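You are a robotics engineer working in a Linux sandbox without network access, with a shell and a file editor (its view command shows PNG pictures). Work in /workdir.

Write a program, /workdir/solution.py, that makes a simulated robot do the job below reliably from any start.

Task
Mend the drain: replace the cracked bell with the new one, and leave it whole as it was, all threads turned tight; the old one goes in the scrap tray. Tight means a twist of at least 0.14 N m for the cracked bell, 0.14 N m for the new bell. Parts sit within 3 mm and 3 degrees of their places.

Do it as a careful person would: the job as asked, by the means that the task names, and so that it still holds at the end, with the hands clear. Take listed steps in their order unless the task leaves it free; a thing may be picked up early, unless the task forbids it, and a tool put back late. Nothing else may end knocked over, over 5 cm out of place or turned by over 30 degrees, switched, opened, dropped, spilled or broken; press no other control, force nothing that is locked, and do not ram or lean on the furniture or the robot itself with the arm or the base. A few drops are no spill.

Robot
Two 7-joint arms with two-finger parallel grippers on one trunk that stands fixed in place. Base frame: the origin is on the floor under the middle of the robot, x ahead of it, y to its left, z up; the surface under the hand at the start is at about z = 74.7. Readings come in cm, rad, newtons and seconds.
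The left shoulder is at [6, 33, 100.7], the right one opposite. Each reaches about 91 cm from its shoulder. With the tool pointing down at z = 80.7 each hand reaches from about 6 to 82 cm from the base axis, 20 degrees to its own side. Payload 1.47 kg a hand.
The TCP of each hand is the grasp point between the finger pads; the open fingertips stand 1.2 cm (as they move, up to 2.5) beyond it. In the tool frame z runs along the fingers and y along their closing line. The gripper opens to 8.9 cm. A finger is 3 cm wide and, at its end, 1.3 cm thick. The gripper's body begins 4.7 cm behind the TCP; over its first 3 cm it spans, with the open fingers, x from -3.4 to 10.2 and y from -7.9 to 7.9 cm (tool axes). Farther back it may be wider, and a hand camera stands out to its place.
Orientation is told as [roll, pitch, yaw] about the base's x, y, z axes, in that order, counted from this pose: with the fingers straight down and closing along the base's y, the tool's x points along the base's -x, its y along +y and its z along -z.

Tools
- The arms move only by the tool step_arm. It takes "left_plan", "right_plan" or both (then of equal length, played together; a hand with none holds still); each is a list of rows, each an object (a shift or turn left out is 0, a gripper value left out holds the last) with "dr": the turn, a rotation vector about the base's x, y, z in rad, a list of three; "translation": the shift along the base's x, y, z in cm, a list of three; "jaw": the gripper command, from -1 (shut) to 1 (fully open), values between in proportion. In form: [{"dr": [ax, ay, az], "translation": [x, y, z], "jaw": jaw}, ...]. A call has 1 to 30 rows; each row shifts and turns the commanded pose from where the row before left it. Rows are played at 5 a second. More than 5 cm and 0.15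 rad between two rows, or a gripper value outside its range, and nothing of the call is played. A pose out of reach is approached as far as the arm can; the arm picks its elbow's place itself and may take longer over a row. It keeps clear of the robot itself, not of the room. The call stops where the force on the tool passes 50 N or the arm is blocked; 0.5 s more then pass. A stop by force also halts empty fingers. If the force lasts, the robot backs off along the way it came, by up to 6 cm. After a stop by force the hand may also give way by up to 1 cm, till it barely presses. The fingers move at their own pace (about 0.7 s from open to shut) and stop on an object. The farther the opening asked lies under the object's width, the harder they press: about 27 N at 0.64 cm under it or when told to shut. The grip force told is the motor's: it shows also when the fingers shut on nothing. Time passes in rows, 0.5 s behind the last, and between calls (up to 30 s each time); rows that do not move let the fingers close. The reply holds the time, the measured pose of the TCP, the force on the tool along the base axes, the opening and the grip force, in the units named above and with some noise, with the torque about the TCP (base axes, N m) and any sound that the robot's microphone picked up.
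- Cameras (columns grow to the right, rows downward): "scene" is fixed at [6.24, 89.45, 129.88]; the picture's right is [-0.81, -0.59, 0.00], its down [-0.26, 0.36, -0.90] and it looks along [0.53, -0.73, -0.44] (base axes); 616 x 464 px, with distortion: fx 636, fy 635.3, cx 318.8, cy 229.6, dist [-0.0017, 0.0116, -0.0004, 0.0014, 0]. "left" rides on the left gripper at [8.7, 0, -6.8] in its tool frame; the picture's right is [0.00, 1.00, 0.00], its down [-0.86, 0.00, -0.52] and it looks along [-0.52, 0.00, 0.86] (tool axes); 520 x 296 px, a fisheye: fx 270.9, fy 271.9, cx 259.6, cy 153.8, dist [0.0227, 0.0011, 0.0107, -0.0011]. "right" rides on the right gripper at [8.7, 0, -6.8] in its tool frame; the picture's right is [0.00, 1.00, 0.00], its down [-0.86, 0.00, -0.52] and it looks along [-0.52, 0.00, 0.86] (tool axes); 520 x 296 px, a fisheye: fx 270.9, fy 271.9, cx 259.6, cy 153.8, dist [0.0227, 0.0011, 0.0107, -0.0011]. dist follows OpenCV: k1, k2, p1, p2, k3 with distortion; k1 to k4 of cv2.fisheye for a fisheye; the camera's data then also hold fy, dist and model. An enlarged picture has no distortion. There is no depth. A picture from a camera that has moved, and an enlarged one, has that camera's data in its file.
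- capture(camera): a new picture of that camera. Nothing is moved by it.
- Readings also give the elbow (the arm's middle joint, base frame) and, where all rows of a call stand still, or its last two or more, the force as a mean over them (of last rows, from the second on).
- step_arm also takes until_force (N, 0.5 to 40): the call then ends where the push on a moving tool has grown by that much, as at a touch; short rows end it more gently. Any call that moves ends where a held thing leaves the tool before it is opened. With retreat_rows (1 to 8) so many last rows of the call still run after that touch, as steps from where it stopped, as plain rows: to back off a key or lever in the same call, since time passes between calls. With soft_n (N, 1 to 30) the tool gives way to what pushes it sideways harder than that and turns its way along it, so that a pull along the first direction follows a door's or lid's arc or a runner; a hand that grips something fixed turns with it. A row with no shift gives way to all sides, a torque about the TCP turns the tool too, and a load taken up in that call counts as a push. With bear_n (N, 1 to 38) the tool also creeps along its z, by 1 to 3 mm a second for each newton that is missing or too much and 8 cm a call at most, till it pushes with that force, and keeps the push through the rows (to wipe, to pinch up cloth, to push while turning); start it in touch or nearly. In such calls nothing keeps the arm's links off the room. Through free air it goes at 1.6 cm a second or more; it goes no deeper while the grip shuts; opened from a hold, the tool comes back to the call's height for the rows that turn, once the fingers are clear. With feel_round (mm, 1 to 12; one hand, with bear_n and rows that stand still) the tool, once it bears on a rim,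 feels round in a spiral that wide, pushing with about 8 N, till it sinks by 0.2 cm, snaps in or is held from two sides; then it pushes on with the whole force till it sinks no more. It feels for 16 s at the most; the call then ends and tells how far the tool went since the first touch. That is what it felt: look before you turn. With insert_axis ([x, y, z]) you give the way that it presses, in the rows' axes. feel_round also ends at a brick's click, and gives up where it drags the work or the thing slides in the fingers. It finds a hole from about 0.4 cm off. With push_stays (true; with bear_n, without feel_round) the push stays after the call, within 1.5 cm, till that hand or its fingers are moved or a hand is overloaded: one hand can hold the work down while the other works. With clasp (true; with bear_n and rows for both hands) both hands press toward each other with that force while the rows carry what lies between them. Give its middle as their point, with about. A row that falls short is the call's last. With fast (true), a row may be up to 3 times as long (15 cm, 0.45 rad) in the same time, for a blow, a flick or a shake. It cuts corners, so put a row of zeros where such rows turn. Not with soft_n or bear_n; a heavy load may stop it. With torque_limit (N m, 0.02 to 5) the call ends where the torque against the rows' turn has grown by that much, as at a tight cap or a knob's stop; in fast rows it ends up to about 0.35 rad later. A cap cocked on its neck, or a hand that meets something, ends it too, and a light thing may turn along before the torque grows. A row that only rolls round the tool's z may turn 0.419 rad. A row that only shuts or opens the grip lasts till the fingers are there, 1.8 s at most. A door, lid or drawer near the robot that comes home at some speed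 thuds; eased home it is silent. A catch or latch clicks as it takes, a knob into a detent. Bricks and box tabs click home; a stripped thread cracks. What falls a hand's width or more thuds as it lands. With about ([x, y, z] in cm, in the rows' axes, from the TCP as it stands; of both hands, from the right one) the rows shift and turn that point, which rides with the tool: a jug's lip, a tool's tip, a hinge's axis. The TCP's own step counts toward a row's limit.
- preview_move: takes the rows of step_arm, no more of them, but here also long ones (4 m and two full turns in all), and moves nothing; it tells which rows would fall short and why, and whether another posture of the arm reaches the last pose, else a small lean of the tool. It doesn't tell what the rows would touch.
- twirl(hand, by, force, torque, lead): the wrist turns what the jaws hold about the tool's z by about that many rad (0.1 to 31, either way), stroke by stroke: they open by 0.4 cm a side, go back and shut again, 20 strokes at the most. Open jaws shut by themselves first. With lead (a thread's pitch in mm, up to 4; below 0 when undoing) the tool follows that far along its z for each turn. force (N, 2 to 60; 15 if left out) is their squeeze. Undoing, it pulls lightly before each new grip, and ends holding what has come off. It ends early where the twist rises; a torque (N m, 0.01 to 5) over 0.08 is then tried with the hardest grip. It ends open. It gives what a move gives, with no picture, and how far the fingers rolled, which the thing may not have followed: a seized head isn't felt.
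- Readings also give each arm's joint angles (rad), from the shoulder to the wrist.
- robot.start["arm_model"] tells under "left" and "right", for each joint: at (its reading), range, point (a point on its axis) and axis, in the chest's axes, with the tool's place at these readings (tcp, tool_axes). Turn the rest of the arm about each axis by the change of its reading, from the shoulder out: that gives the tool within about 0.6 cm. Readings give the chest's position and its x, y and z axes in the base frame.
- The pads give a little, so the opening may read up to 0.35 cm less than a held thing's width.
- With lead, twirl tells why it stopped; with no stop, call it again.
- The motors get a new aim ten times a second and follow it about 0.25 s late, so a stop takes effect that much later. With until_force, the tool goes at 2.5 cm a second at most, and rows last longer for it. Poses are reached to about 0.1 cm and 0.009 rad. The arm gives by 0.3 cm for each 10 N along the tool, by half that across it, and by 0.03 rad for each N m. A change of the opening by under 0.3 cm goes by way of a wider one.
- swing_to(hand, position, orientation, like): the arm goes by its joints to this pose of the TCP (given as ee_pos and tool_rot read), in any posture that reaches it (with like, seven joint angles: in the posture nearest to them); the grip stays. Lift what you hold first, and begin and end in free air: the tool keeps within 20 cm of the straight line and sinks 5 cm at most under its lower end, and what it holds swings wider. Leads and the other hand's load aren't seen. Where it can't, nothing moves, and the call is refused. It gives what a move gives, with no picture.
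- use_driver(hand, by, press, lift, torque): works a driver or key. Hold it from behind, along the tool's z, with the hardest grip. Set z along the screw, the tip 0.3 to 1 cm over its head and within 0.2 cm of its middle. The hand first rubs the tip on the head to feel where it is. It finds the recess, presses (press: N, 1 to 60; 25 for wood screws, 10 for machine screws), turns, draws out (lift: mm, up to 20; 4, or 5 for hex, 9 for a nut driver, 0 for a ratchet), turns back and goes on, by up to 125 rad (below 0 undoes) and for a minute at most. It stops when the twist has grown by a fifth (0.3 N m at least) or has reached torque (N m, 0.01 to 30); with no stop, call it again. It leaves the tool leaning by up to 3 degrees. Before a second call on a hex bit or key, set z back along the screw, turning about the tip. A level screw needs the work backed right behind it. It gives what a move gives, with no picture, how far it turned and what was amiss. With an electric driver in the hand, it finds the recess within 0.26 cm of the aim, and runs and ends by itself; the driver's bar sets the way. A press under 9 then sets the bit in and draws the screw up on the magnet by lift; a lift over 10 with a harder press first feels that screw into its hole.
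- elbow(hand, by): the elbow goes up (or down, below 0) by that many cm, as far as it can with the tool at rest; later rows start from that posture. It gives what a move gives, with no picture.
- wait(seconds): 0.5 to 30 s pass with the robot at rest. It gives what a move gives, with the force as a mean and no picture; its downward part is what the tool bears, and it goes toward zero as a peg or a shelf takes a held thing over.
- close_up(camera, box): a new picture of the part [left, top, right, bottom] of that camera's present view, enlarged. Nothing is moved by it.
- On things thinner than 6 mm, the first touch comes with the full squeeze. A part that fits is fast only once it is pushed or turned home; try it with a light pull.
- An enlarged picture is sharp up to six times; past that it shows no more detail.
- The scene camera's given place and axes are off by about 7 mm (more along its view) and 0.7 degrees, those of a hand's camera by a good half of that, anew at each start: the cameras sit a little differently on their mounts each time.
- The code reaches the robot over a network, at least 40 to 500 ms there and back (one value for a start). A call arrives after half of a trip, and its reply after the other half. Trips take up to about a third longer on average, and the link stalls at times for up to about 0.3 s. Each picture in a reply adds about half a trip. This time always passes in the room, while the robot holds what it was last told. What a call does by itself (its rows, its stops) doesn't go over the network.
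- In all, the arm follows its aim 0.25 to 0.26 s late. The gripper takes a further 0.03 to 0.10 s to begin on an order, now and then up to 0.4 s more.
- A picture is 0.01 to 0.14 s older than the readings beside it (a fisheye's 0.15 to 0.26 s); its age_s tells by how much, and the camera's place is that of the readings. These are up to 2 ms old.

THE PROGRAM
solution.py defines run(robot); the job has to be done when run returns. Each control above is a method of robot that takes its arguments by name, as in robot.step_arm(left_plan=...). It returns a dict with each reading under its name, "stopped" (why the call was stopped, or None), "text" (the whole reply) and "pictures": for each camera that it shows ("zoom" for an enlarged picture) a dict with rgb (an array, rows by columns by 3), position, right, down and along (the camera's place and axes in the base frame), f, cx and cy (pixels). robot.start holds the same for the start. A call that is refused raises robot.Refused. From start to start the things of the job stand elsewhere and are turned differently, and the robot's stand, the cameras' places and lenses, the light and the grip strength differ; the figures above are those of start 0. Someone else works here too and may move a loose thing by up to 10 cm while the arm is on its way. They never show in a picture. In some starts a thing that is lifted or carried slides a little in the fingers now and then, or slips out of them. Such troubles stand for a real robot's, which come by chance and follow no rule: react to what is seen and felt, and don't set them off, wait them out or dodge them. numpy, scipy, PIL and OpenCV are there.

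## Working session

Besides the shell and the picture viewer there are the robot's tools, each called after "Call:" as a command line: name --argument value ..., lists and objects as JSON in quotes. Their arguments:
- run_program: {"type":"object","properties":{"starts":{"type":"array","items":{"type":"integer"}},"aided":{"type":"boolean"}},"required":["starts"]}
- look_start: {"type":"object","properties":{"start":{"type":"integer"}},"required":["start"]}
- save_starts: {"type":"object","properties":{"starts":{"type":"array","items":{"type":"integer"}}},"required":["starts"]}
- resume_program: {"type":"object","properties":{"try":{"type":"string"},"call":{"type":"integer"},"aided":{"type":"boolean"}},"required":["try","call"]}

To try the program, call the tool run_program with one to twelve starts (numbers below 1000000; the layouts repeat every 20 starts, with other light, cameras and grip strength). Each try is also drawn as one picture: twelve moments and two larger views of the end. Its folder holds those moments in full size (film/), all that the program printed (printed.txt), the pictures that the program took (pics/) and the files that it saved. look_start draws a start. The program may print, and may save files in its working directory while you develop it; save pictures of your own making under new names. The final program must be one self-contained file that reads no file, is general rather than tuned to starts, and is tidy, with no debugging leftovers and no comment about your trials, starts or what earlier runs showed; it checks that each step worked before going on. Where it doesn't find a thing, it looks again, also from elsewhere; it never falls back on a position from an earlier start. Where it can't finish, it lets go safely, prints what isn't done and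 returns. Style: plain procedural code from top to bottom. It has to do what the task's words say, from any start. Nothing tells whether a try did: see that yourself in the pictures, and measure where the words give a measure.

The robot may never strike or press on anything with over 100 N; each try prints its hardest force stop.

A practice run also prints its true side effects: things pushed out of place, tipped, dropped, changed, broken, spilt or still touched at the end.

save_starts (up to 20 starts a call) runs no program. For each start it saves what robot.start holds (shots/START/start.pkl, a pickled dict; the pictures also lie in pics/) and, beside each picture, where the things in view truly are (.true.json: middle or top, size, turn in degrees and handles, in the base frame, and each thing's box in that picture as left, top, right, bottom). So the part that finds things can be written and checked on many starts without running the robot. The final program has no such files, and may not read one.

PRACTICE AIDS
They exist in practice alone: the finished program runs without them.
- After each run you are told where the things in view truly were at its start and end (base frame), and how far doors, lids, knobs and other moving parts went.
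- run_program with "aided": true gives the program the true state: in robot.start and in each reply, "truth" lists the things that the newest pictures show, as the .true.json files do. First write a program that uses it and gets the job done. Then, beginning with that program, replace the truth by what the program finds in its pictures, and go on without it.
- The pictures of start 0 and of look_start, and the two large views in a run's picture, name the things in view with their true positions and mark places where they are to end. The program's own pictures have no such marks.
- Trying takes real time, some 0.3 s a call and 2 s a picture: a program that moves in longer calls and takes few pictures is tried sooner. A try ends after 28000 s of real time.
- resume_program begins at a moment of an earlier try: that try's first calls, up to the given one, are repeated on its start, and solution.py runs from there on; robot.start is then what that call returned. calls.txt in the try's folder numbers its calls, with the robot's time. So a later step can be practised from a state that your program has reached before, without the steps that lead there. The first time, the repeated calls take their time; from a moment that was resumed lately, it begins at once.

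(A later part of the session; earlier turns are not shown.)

```bash
cd /workdir && ls && wc -l src/*.py dev/*.py && cat dev/build.sh && python3 dev/sum.py 015
```

```text
dev
pics
runs
shots
solution.py
src
start0
  546 src/job.py
   60 src/motion.py
  386 src/vision.py
   84 dev/a1.py
   90 dev/a2.py
  107 dev/a3.py
   13 dev/c1.py
   30 dev/e1.py
   21 dev/e2.py
   18 dev/e3.py
   28 dev/e4.py
   12 dev/e5.py
   12 dev/ev.py
   41 dev/fit0.py
   27 dev/geo.py
   29 dev/hooks.py
   68 dev/lib0.py
   15 dev/mont.py
   20 dev/q1.py
   18 dev/sum.py
   18 dev/t1.py
   11 dev/t10.py
   10 dev/t11.py
   20 dev/t2.py
   39 dev/t3.py
    4 dev/t4.py
   20 dev/t5.py
    8 dev/t6.py
   12 dev/t7.py
   10 dev/t8.py
   25 dev/t9.py
   40 dev/trace.py
   23 dev/v.py
 1865 total
#!/bin/bash
cd /workdir
if [ "$1" = final ]; then cat src/vision.py src/motion.py src/job.py > solution.py
else cat src/vision.py src/motion.py src/job.py dev/hooks.py dev/trace.py $@ > solution.py; fi
python3 -m py_compile solution.py && rm -rf __pycache__
015_start10 The drain is mended. |cover h 0.0 |baske h -0.02 |scrap h 0.11 |fit_n h -0.01 |baske h -0.15 |cover h 0.06
      cover [ 0.1  0.1 87.9] y-90 t0 basket [ 0.1  0.  85.2] y-90 t0 new [ 0.   0.  81.4] y-88 t0 old-tray [0.8 0.1 1.3]
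015_start2 The drain is mended. |cover h 0.05 |baske h -0.28 |scrap h -0.02 |fit_n h -0.01 |baske h 0.9 |cover h 0.06
      cover [ 0.1  0.  87.9] y-90 t0 basket [ 0.   0.1 85.2] y-88 t0 new [ 0.   0.  81.4] y91 t0 old-tray [-0.1 -0.1  1.3]
015_start3 The drain is mended. |cover h 0.03 |baske h carry=X h -0.02 |scrap h -0.08 |fit_n h -0.03 |baske h -0.02 |cover h 0.07
      cover [ 0.1  0.  87.9] y-90 t0 basket [ 0.   0.  85.2] y-90 t0 new [ 0.   0.  81.4] y91 t0 old-tray [-0.2  0.   1.3]
015_start4 The drain is mended. |cover h 0.02 |baske h -0.0 |scrap h 0.04 |fit_n h 0.01 |baske h -0.07 |cover h 0.01
      cover [ 0.   0.  87.9] y-90 t0 basket [ 0.1 -0.1 85.2] y-90 t0 new [ 0.   0.  81.4] y90 t0 old-tray [0.1 0.6 1.3]
015_start5 The drain is mended. |cover h 0.01 |baske h -0.01 |scrap h 0.66 |fit_n h 0.02 |baske h carry=X h -0.04 |cover h 0.03
      cover [ 0.1  0.  87.9] y-91 t0 basket [ 0.1 -0.1 85.2] y-90 t0 new [ 0.   0.  81.4] y-88 t0 old-tray [-0.3  0.   1.3]
015_start6 The drain is mended. |cover h 0.02 |baske h 0.03 |scrap h -0.0 |fit_n h -0.01 |baske h -0.15 |cover h -0.02
      cover [ 0.  -0.1 87.9] y-90 t0 basket [ 0.   0.  85.2] y-90 t0 new [ 0.   0.  81.4] y-90 t0 old-tray [ 0.1 -0.8  1.3]
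```

```bash
cd /workdir && cat src/vision.py
```

```text
"""Mend the drain: take out cover and basket, swap the cracked bell for the new one, put all back.

Lengths are in cm, angles in rad. A part's pose is (foot, axis): the middle of its underside and the
unit vector from there towards its handle. The hand cameras find poses; the fingertips find heights.
"""
import cv2
import numpy as np
from scipy.optimize import least_squares
from scipy.spatial.transform import Rotation

UP = np.array([0.0, 0.0, 1.0])
TOOL_DOWN = np.diag([-1.0, 1.0, -1.0])
WOOD = np.array([146.0, 110.0, 76.0])     # pictures are balanced so that the table has this colour
RANDOM = np.random.default_rng(0)

# Round parts. An edge is (radius, height, kind, normal of the face before it, normal of the face after
# it), with normals as (outward, upward). Kinds: an "outline" counts only against the background, a
# "ridge" wherever one of its faces shows, a "groove" where both do. A patch is (colour, radius, height).
# "face" is the height at which the fingertips meet the part beside its handle, "width" the handle's.
TOP, SIDE, UNDER = (0, 1), (1, 0), (0, -1)
BELL_EDGES = [(3.6, 0.0, "ridge", UNDER, SIDE), (3.6, 3.0, "ridge", SIDE, (1, 1)), (3.3, 3.3, "ridge", (1, 1), TOP)]
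BELL_PATCHES = [(3.1, 0.5), (3.1, 2.8), (1.6, 1.6)]
PARTS = {
    "rim": dict(radius=9.1, middle=0.0, patches=[("grey", 8.4, 0.0)],
                edges=[(9.1, 0.0, "ridge", SIDE, TOP), (7.75, 0.0, "ridge", TOP, (-1, 0))]),
    "cover": dict(radius=7.5, middle=0.3, face=0.35, top=2.4, width=2.4, step=np.pi / 6,
                  edges=[(7.5, 0.0, "outline", UNDER, SIDE), (7.5, 0.35, "outline", SIDE, TOP),
                         (1.15, 2.4, "ridge", TOP, TOP)],
                  patches=[("dark", 6.9, 0.35), ("dark", 2.8, 0.35), ("light", 0.5, 2.4)]),
    "basket": dict(radius=7.0, middle=1.3, face=0.37, top=2.6, width=1.6, step=np.pi / 2,
                   edges=[(7.0, 2.2, "outline", (2.2, -1.3), SIDE), (7.0, 2.38, "outline", SIDE, TOP),
                          (6.2, 2.38, "ridge", TOP, TOP), (5.5, 0.25, "groove", (-2.1, 0.7), TOP),
                          (0.8, 2.6, "outline", SIDE, TOP)],
                   patches=[("grey", 6.6, 2.38), ("grey", 4.0, 0.25), ("blue", 0.3, 2.5)]),
    "cracked bell": dict(radius=3.6, middle=1.7, face=3.25, top=4.8, width=1.2, step=np.pi, wall=(0.6, 1.2, 1.8, 2.4),
                         edges=BELL_EDGES, patches=[("brown", r, h) for r, h in BELL_PATCHES]),
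    "new bell": dict(radius=3.6, middle=1.7, face=3.25, top=4.8, width=1.2, step=np.pi, wall=(0.6, 1.2, 1.8, 2.4),
                     edges=BELL_EDGES, patches=[("light", r, h) for r, h in BELL_PATCHES]),
}

READ = {}                                                   # the newest readings
TONE = {}                                                   # per camera: the table's raw colour
MOUNT = {"left": np.zeros(6), "right": np.zeros(6)}         # per camera: its shift and turn on the mount


# ---------------------------------------------------------------- geometry

def unit(v):
    return v / (np.linalg.norm(v, axis=-1, keepdims=True) + 1e-9)


def turn(vector):
    return Rotation.from_rotvec(vector).as_matrix()


def wrap(angle, period=2 * np.pi):
    return (angle + period / 2) % period - period / 2


def tilt_of(axis):
    return np.arccos(np.clip(axis[2], -1, 1))


def lean_to(axis):
    """The rotation vector that takes the vertical to this axis by the shortest way."""
    return unit(np.cross(UP, axis) + [1e-7, 0, 0]) * tilt_of(axis)


def tool_pose(hand):
    return (np.array(READ[hand + "_ee_pos"], float),
            Rotation.from_euler("xyz", READ[hand + "_tool_rot"]).as_matrix() @ TOOL_DOWN)


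# ---------------------------------------------------------------- pictures

def remounted(view, mount):
    """The view with its camera where this correction of the mount puts it."""
    return dict(view, eye=view["position"] + mount[:3] @ view["given"], axes=turn(mount[3:]) @ view["given"])


def project(view, points):
    q = (points - view["eye"]) @ view["axes"].T
    off = np.hypot(q[..., 0], q[..., 1]) + 1e-9
    angle = np.minimum(np.arctan2(off, q[..., 2]), 1.5)
    k, a2 = view["dist"], angle * angle
    scale = angle * (1 + a2 * (k[0] + a2 * (k[1] + a2 * (k[2] + a2 * k[3])))) / off
    return np.stack([view["cx"] + view["f"] * scale * q[..., 0], view["cy"] + view["fy"] * scale * q[..., 1]], -1)


def pixels(image, uv):
    """Nearest pixels; places outside the picture take its border."""
    return image[np.clip(uv[..., 1] + 0.5, 0, image.shape[0] - 1).astype(int),
                 np.clip(uv[..., 0] + 0.5, 0, image.shape[1] - 1).astype(int)]


def sample(image, uv):
    uv = uv.astype(np.float32)
    return cv2.remap(image, uv[..., 0], uv[..., 1], cv2.INTER_LINEAR, borderMode=cv2.BORDER_REPLICATE)


def colour_ratios(rgb):
    log = np.log(cv2.GaussianBlur(rgb, (0, 0), 1.0) + 4)
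    return log[..., 0] - log[..., 1], log[..., 1] - log[..., 2]


def colour_masks(rgb):
    red, yellow = colour_ratios(rgb)
    level = cv2.GaussianBlur(rgb, (0, 0), 1.0).mean(-1) / WOOD.mean()
    grey = (red < 0.16) & (red > -0.14) & (np.abs(yellow) < 0.17)
    blue = (red < -0.14) & (yellow < -0.15)
    return {"grey": grey, "blue": blue, "dark": grey & (level < 0.75), "light": (grey | blue) & (level > 0.7),
            "brown": (yellow > 0.24) & (yellow - red > 0.125) & (red > 0.05), "red": (red > 0.55) & (yellow < 0.3),
            "wood": (np.abs(red - 0.3) < 0.13) & (np.abs(yellow - red - 0.06) < 0.11) & (level > 0.3)}


def make_view(hand, picture):
    """A hand camera's picture with its geometry, its colour classes and the pixels that no finger hides."""
    raw = picture["rgb"].astype(np.float32)
    if hand not in TONE:
        red, yellow = colour_ratios(raw)
        wood = (np.abs(red - 0.29) < 0.13) & (np.abs(yellow - 0.36) < 0.12) & (raw.mean(-1) > 50)
        TONE[hand] = np.median(raw[wood], axis=0) if wood.any() else WOOD
    rgb = (raw * WOOD / TONE[hand]).astype(np.float32)
    rgb[raw.min(-1) > 245] = rgb[raw.min(-1) > 245].mean(-1, keepdims=True)
    u, _, vt = np.linalg.svd([picture["right"], picture["down"], picture["along"]])
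    view = {key: np.array(picture[key], float) for key in ("position", "f", "fy", "cx", "cy", "dist")}
    view = remounted(dict(view, given=u @ vt, colours=colour_masks(rgb)), MOUNT[hand])
    lab = cv2.cvtColor(np.clip(rgb / 280, 0, 1), cv2.COLOR_RGB2Lab)
    view["lab"] = cv2.GaussianBlur(lab, (0, 0), 0.7) * np.float32([1, 1.5, 1.5])

    clear = np.zeros(raw.shape[:2], np.uint8)
    clear[3:-3, 3:-3] = 1
    tcp, axes = tool_pose(hand)
    half = READ[hand + "_grip_width"] / 2
    tip = 2.75 - 1.3 * (half / 4.45) ** 2.5
    for side in (-1, 1):
        for section in (((1.6, 1.15, tip), (1.6, 1.6, tip - 3.8)), ((1.6, 1.6, tip - 3.8), (1.8, 3.3, tip - 5.4))):
            corners = np.array([[x * wide, side * (half + y), z] for wide, thick, z in section
                                for x in (-1, 1) for y in (-0.15, thick)])
            hull = cv2.convexHull(project(view, tcp + corners @ axes.T).astype(np.int32))
            cv2.fillConvexPoly(clear, hull, 0)
    view["clear"] = clear > 0
    return view


def edge_distances(view):
    """For eight directions across an edge: each pixel's distance from the nearest such edge."""
    if "distances" not in view:
        dx, dy = (cv2.Sobel(view["lab"], cv2.CV_32F, *order) for order in ((1, 0), (0, 1)))
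        across = 0.5 * np.arctan2(2 * (dx * dy).sum(-1), (dx * dx - dy * dy).sum(-1))
        size = 10 * np.sqrt((dx * dx + dy * dy).sum(-1))
        edges = cv2.Canny((size * np.cos(across)).astype(np.int16), (size * np.sin(across)).astype(np.int16),
                          90, 180, L2gradient=True) > 0
        view["distances"] = np.stack([
            cv2.distanceTransform((~(edges & (np.abs(wrap(across - k * np.pi / 8, np.pi)) < 0.38))).astype(np.uint8),
                                  cv2.DIST_L2, 3) for k in range(8)], -1)
    return view["distances"]


# ---------------------------------------------------------------- finding parts

def edge_points(name, foot, axis, view, spacing):
    """Points along the edges of a part in n poses: places, pixels, normals in the picture, and which show."""
    part = PARTS[name]
    height = ((view["eye"] - foot) * axis).sum(-1, keepdims=True)
    aside = view["eye"] - foot - height * axis
    away = np.linalg.norm(aside, axis=-1, keepdims=True)
    u = unit(aside)[:, None]
    v = np.cross(axis[:, None], u)
    places, tangents, shown = [], [], []
    for r, h, kind, *normals in part["edges"]:
        angle = np.linspace(0, 2 * np.pi, int(2 * np.pi * np.sqrt(r * part["radius"]) / (spacing * part["radius"])),
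                            endpoint=False)
        cos, sin = np.cos(angle)[:, None], np.sin(angle)[:, None]
        one, two = (out * (away * cos.T - r) + up * (height - h) > 0 for out, up in normals)
        places.append(h * axis[:, None] + r * (cos * u + sin * v))
        tangents.append(cos * v - sin * u)
        shown.append({"outline": one ^ two, "ridge": one | two, "groove": one & two}[kind])
    cos = np.minimum(part["radius"] / away, 1)[:, None]
    for h in part.get("wall", ()):
        for side in (-1, 1):
            places.append(h * axis[:, None] + part["radius"] * (cos * u + side * np.sqrt(1 - cos * cos) * v))
            tangents.append(axis[:, None])
            shown.append(cos[:, 0] < 0.9)
    places = foot[:, None] + np.concatenate(places, 1)
    uv = project(view, places)
    along = unit(project(view, places + 0.02 * np.concatenate(tangents, 1)) - uv)
    return places, uv, along[..., ::-1] * [1, -1], np.concatenate(shown, 1)


def colour_match(name, foot, axis, views):
    """For n poses: how far the pictures have the part's colours where it would be, 0 to 1."""
    u = unit(np.cross(axis, [0.83, 0.55, 0.09]))[:, None]
    angle = np.arange(8)[:, None] * np.pi / 4
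    ring = np.cos(angle) * u + np.sin(angle) * np.cross(axis[:, None], u)
    shares = []
    for colour, r, h in PARTS[name]["patches"]:
        hits, count = 0.5, 1.5
        for view in views:
            uv = project(view, (foot + h * axis)[:, None] + r * ring)
            clear = pixels(view["clear"], uv)
            hits = hits + (pixels(view["colours"][colour], uv) & clear).sum(1)
            count = count + clear.sum(1)
        shares.append(hits / count)
    return np.exp(np.mean(np.log(shares), axis=0))


def edge_match(name, foot, axis, views, slack):
    """For n poses: how near the pictures have edges to the part's, within about slack cm, 0 to 1."""
    total = 0
    for view in views:
        _, uv, normals, shown = edge_points(name, foot, axis, view, 0.26)
        direction = np.round(np.arctan2(normals[..., 1], normals[..., 0]) * 8 / np.pi).astype(int) % 8
        distance = np.take_along_axis(pixels(edge_distances(view), uv), direction[..., None], -1)[..., 0]
        width = 1 + slack * view["f"] / np.linalg.norm(foot - view["eye"], axis=-1, keepdims=True)
        near = np.where(pixels(view["clear"], uv), 1 / (1 + (distance / width) ** 2), 0.4)
        total = total + (near * shown).sum(1) / (shown.sum(1) + 1)
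    return total / len(views)


def measure_edges(name, pose, view, reach):
    """The strongest edge within reach pixels of each edge point that shows: places, pixels, normals, misses."""
    places, uv, normals, shown = (a[0] for a in edge_points(name, pose[0][None], pose[1][None], view, 0.06))
    shown = shown & pixels(view["clear"], uv + 2 * normals) & pixels(view["clear"], uv - 2 * normals)
    steps = np.arange(-reach - 1.5, reach + 1.6, 0.5)
    profile = sample(view["lab"], uv[:, None] + steps[:, None] * normals[:, None])
    slope, steps = np.linalg.norm(profile[:, 4:] - profile[:, :-4], axis=-1), steps[3:-3]
    before, here, after = slope[:, :-2], slope[:, 1:-1], slope[:, 2:]
    peaks = np.sqrt(here) * ((here >= before) & (here > after) & (here > 2.5)) / (1 + (steps / reach) ** 2)
    best = peaks.argmax(1)
    before, here, after, peak = (a[np.arange(len(best)), best] for a in (before, here, after, peaks))
    miss = steps[best] + 0.25 * (before - after) / np.minimum(before - 2 * here + after, -1e-6)
    miss = np.where(peak > 0, miss, np.inf)[shown]
    found = np.isfinite(miss)
    places, uv, normals = (a[shown][found] for a in (places, uv, normals))
    return places, uv + miss[found, None] * normals, normals, miss


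def refine(name, pose, views, firm):
    """Fit the pose to the edges; firm holds the axis as it is. Also gives the share of edge points met."""
    for reach in (4, 2.5, 1.5):
        foot, axis = pose
        edges = [measure_edges(name, pose, view, reach) for view in views]
        across = turn(lean_to(axis))[:, :2]

        def misfit(x):
            spin = turn(across @ x[3:] / 5)
            rows = [((project(view, (places - foot) @ spin.T + foot + x[:3]) - uv) * normals).sum(1)
                    for view, (places, uv, normals, _) in zip(views, edges)]
            return np.concatenate(rows + [x[:3] * 0.5, x[3:] * (1000 if firm else 0.5)])

        x = least_squares(misfit, np.zeros(5), loss="cauchy", f_scale=0.6, max_nfev=12).x
        pose = foot + x[:3], turn(across @ x[3:] / 5) @ axis
    misses = np.concatenate([measure_edges(name, pose, view, 1.5)[3] for view in views])
    return pose, (np.abs(misses) < 1.2).sum() / (len(misses) + 10)


def search(name, views, middle, spread, axis=UP, sway=0.0):
    """The part's best pose with its middle within spread of this one and its axis within sway of this one.

    Random poses climb towards a better match, and the worse ones drop out. Gives the pose and a score.
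    """
    lift = PARTS[name]["middle"]
    low, high = np.subtract(middle, spread), np.add(middle, spread)
    count = int(np.clip(np.prod(2 * np.add(spread, [0.5] * 3)) * (3 + 12 * sway), 1000, 120000))
    centres = RANDOM.uniform(low, high, (count, 3))
    cos, around = RANDOM.uniform(np.cos(sway), 1, count), RANDOM.uniform(0, 2 * np.pi, count)
    sin = np.sqrt(1 - cos * cos)
    axes = np.stack([sin * np.cos(around), sin * np.sin(around), cos], -1) @ turn(lean_to(axis)).T
    keep = np.argsort(-colour_match(name, centres - lift * axes, axes, views))[:4000]
    centres, axes = centres[keep], axes[keep]

    slack = min(0.6, 0.4 * np.max(spread))
    for survivors in (200, 140, 100, 70, 50, 35, 25, 18, 12, 8, 6, 4):
        feet = centres - lift * axes
        score = edge_match(name, feet, axes, views, slack) * np.sqrt(colour_match(name, feet, axes, views))
        score[axes @ axis < np.cos(sway) - 1e-6] = 0
        if survivors == 200:
            keep = np.argsort(-score)[:survivors]
        else:
            families = score.reshape(-1, 14)
            keep = (np.arange(len(families)) * 14 + families.argmax(1))[np.argsort(-families.max(1))[:survivors]]
        stride = np.tile(np.r_[0, np.linspace(0.3, 1.3, 13)], len(keep))[:, None] * slack
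        best = list(zip(feet[keep], axes[keep]))
        centres, axes = np.repeat(centres[keep], 14, 0), np.repeat(axes[keep], 14, 0)
        rays = unit(centres - views[0]["eye"]) * RANDOM.normal(size=(len(centres), 1))
        centres = np.clip(centres + stride * (RANDOM.normal(size=centres.shape) + 1.5 * rays), low, high)
        axes = unit(axes + stride * RANDOM.normal(size=axes.shape) * min(sway, 1.5 / PARTS[name]["radius"]))
        slack *= 0.83

    results = []
    for pose in best[:3]:
        pose, share = refine(name, pose, views, sway == 0)
        results.append((share * np.sqrt(colour_match(name, pose[0][None], pose[1][None], views)[0]), pose))
    score, pose = max(results, key=lambda result: result[0])
    return pose, score


def calibrate(hand, views, guess):
    """Find how the camera sits on its mount from several views of the rim. Gives the rim's middle, or None."""
    found = [search("rim", [view], guess, [1.8, 1.8, 1.3]) for view in views]
    views, poses = [v for v, (_, s) in zip(views, found) if s > 0.45], [pose for pose, s in found if s > 0.45]
    if len(views) < 3:
        return None
    x = np.r_[MOUNT[hand], np.median([pose[0] for pose in poses], axis=0)]
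    for _ in range(3):
        edges = [measure_edges("rim", pose, view, 1.5) for pose, view in zip(poses, views)]

        def misfit(y):
            rows = [((project(remounted(view, y[:6]), places - pose[0] + y[6:]) - uv) * normals).sum(1)
                    for view, pose, (places, uv, normals, _) in zip(views, poses, edges)]
            return np.concatenate(rows + [y[:3] * 2, y[3:6] * 80])

        fit = least_squares(misfit, x, loss="soft_l1", f_scale=0.3, x_scale=[1, 1, 1, 0.05, 0.05, 0.05, 1, 1, 1])
        x = fit.x
        views, poses = [remounted(view, x[:6]) for view in views], [(x[6:], UP)] * len(views)
    if np.median(np.abs(fit.fun)) > 0.6:
        return None
    MOUNT[hand] = x[:6]
    return x[6:]


def plane_points(pose, height, x, y):
    """Points at this height over the part's foot, in axes that lean with the part."""
    foot, axis = pose
    return foot + np.stack(np.broadcast_arrays(x, y, height), -1) @ turn(lean_to(axis)).T


def bar_direction(pose, views):
    """The yaw of a bell's bar, and how plainly a bar shows there."""
    yaws = np.radians(np.arange(0, 180, 1.5))[:, None, None]
    x, y = np.linspace(-1.9, 1.9, 20)[:, None], np.linspace(-1.1, 1.1, 23)
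    points = plane_points(pose, 4.6, x * np.cos(yaws) - y * np.sin(yaws), x * np.sin(yaws) + y * np.cos(yaws))
    score = 0
    for view in views:
        light = sample(view["lab"][..., 0], project(view, points).reshape(len(yaws), -1, 2)).reshape(points.shape[:3])
        score = score + np.abs(np.diff(light.mean(1))).sum(1) - np.abs(np.diff(light, axis=1)).sum(1).mean(1)
    return yaws[score.argmax(), 0, 0], (score.max() - np.median(score)) / len(views)


def pattern_yaw(name, pose, view, expected):
    """The yaw of the cover's slots or of the basket's rows of holes that is nearest to the expected one."""
    if name == "cover":
        angle, radius = np.radians(np.arange(0, 360, 0.5)), np.linspace(4.0, 6.0, 12)[:, None]
        uv = project(view, plane_points(pose, 0.35, radius * np.cos(angle), radius * np.sin(angle)))
        change = np.sqrt(np.linalg.norm(np.gradient(sample(view["lab"], uv), axis=1), axis=-1))
        clear = pixels(view["clear"], uv)
        wave = ((change - change[clear].mean()) * clear * np.exp(12j * angle)).sum()
    else:
        x, y = np.meshgrid(*[np.arange(-5, 5, 0.05)] * 2, indexing="ij")
        uv = project(view, plane_points(pose, 0.25, x, y))
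        light = np.log(sample(view["lab"][..., 0], uv) + 3)
        floor = pixels(view["clear"], uv) & (np.abs(np.hypot(x, y) - 3.3) < 1.9)
        spectrum = np.abs(np.fft.fft2((light - cv2.GaussianBlur(light, (0, 0), 8)) * floor, (512, 512)))
        fx, fy = np.meshgrid(*[np.fft.fftfreq(512)] * 2, indexing="ij")
        wave = (spectrum ** 6 * np.exp(4j * np.arctan2(fy, fx))).sum()
    step = PARTS[name]["step"]
    return expected + wrap(np.angle(wave) * step / (2 * np.pi) - expected, step)


def plan_view(views, colour, middle, half, cell):
    """A square of the level plane through middle: its points, where a view has this colour, where any view sees it."""
    steps = np.arange(-half, half + cell / 2, cell)
    points = plane_points((middle, UP), 0.0, steps[:, None], steps)
    has, seen = False, False
    for view in views:
        uv = project(view, points)
        clear = pixels(view["clear"], uv)
        has, seen = has | (pixels(view["colours"][colour], uv) & clear), seen | clear
    return points, has, seen


def match_tray(views, middle):
    """The red tray's middle within 25 cm of this point at its height, and how well it matches, up to 1."""
    points, red, seen = plan_view(views, "red", middle, 34, 0.5)
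    evidence = np.where(red, 1.0, np.where(seen, -1.0, 0.0)).astype(np.float32)
    x, y = np.meshgrid(*[np.arange(-12, 12.1, 0.5)] * 2, indexing="ij")
    best = (-1.0, None)
    for yaw in np.radians(np.arange(0, 180, 10)):
        beyond = np.maximum(np.abs(x * np.cos(yaw) + y * np.sin(yaw)) - 7.4, np.abs(y * np.cos(yaw) - x * np.sin(yaw)) - 6.4)
        inside, around = beyond < 0, (beyond > 0.5) & (beyond < 2.5)
        match = cv2.filter2D(evidence, -1, (0.7 * inside / inside.sum() - 0.3 * around / around.sum()),
                             borderType=cv2.BORDER_CONSTANT)
        if match.max() > best[0]:
            best = (match.max(), points[np.unravel_index(match.argmax(), match.shape)])
    return best[1], best[0]
```

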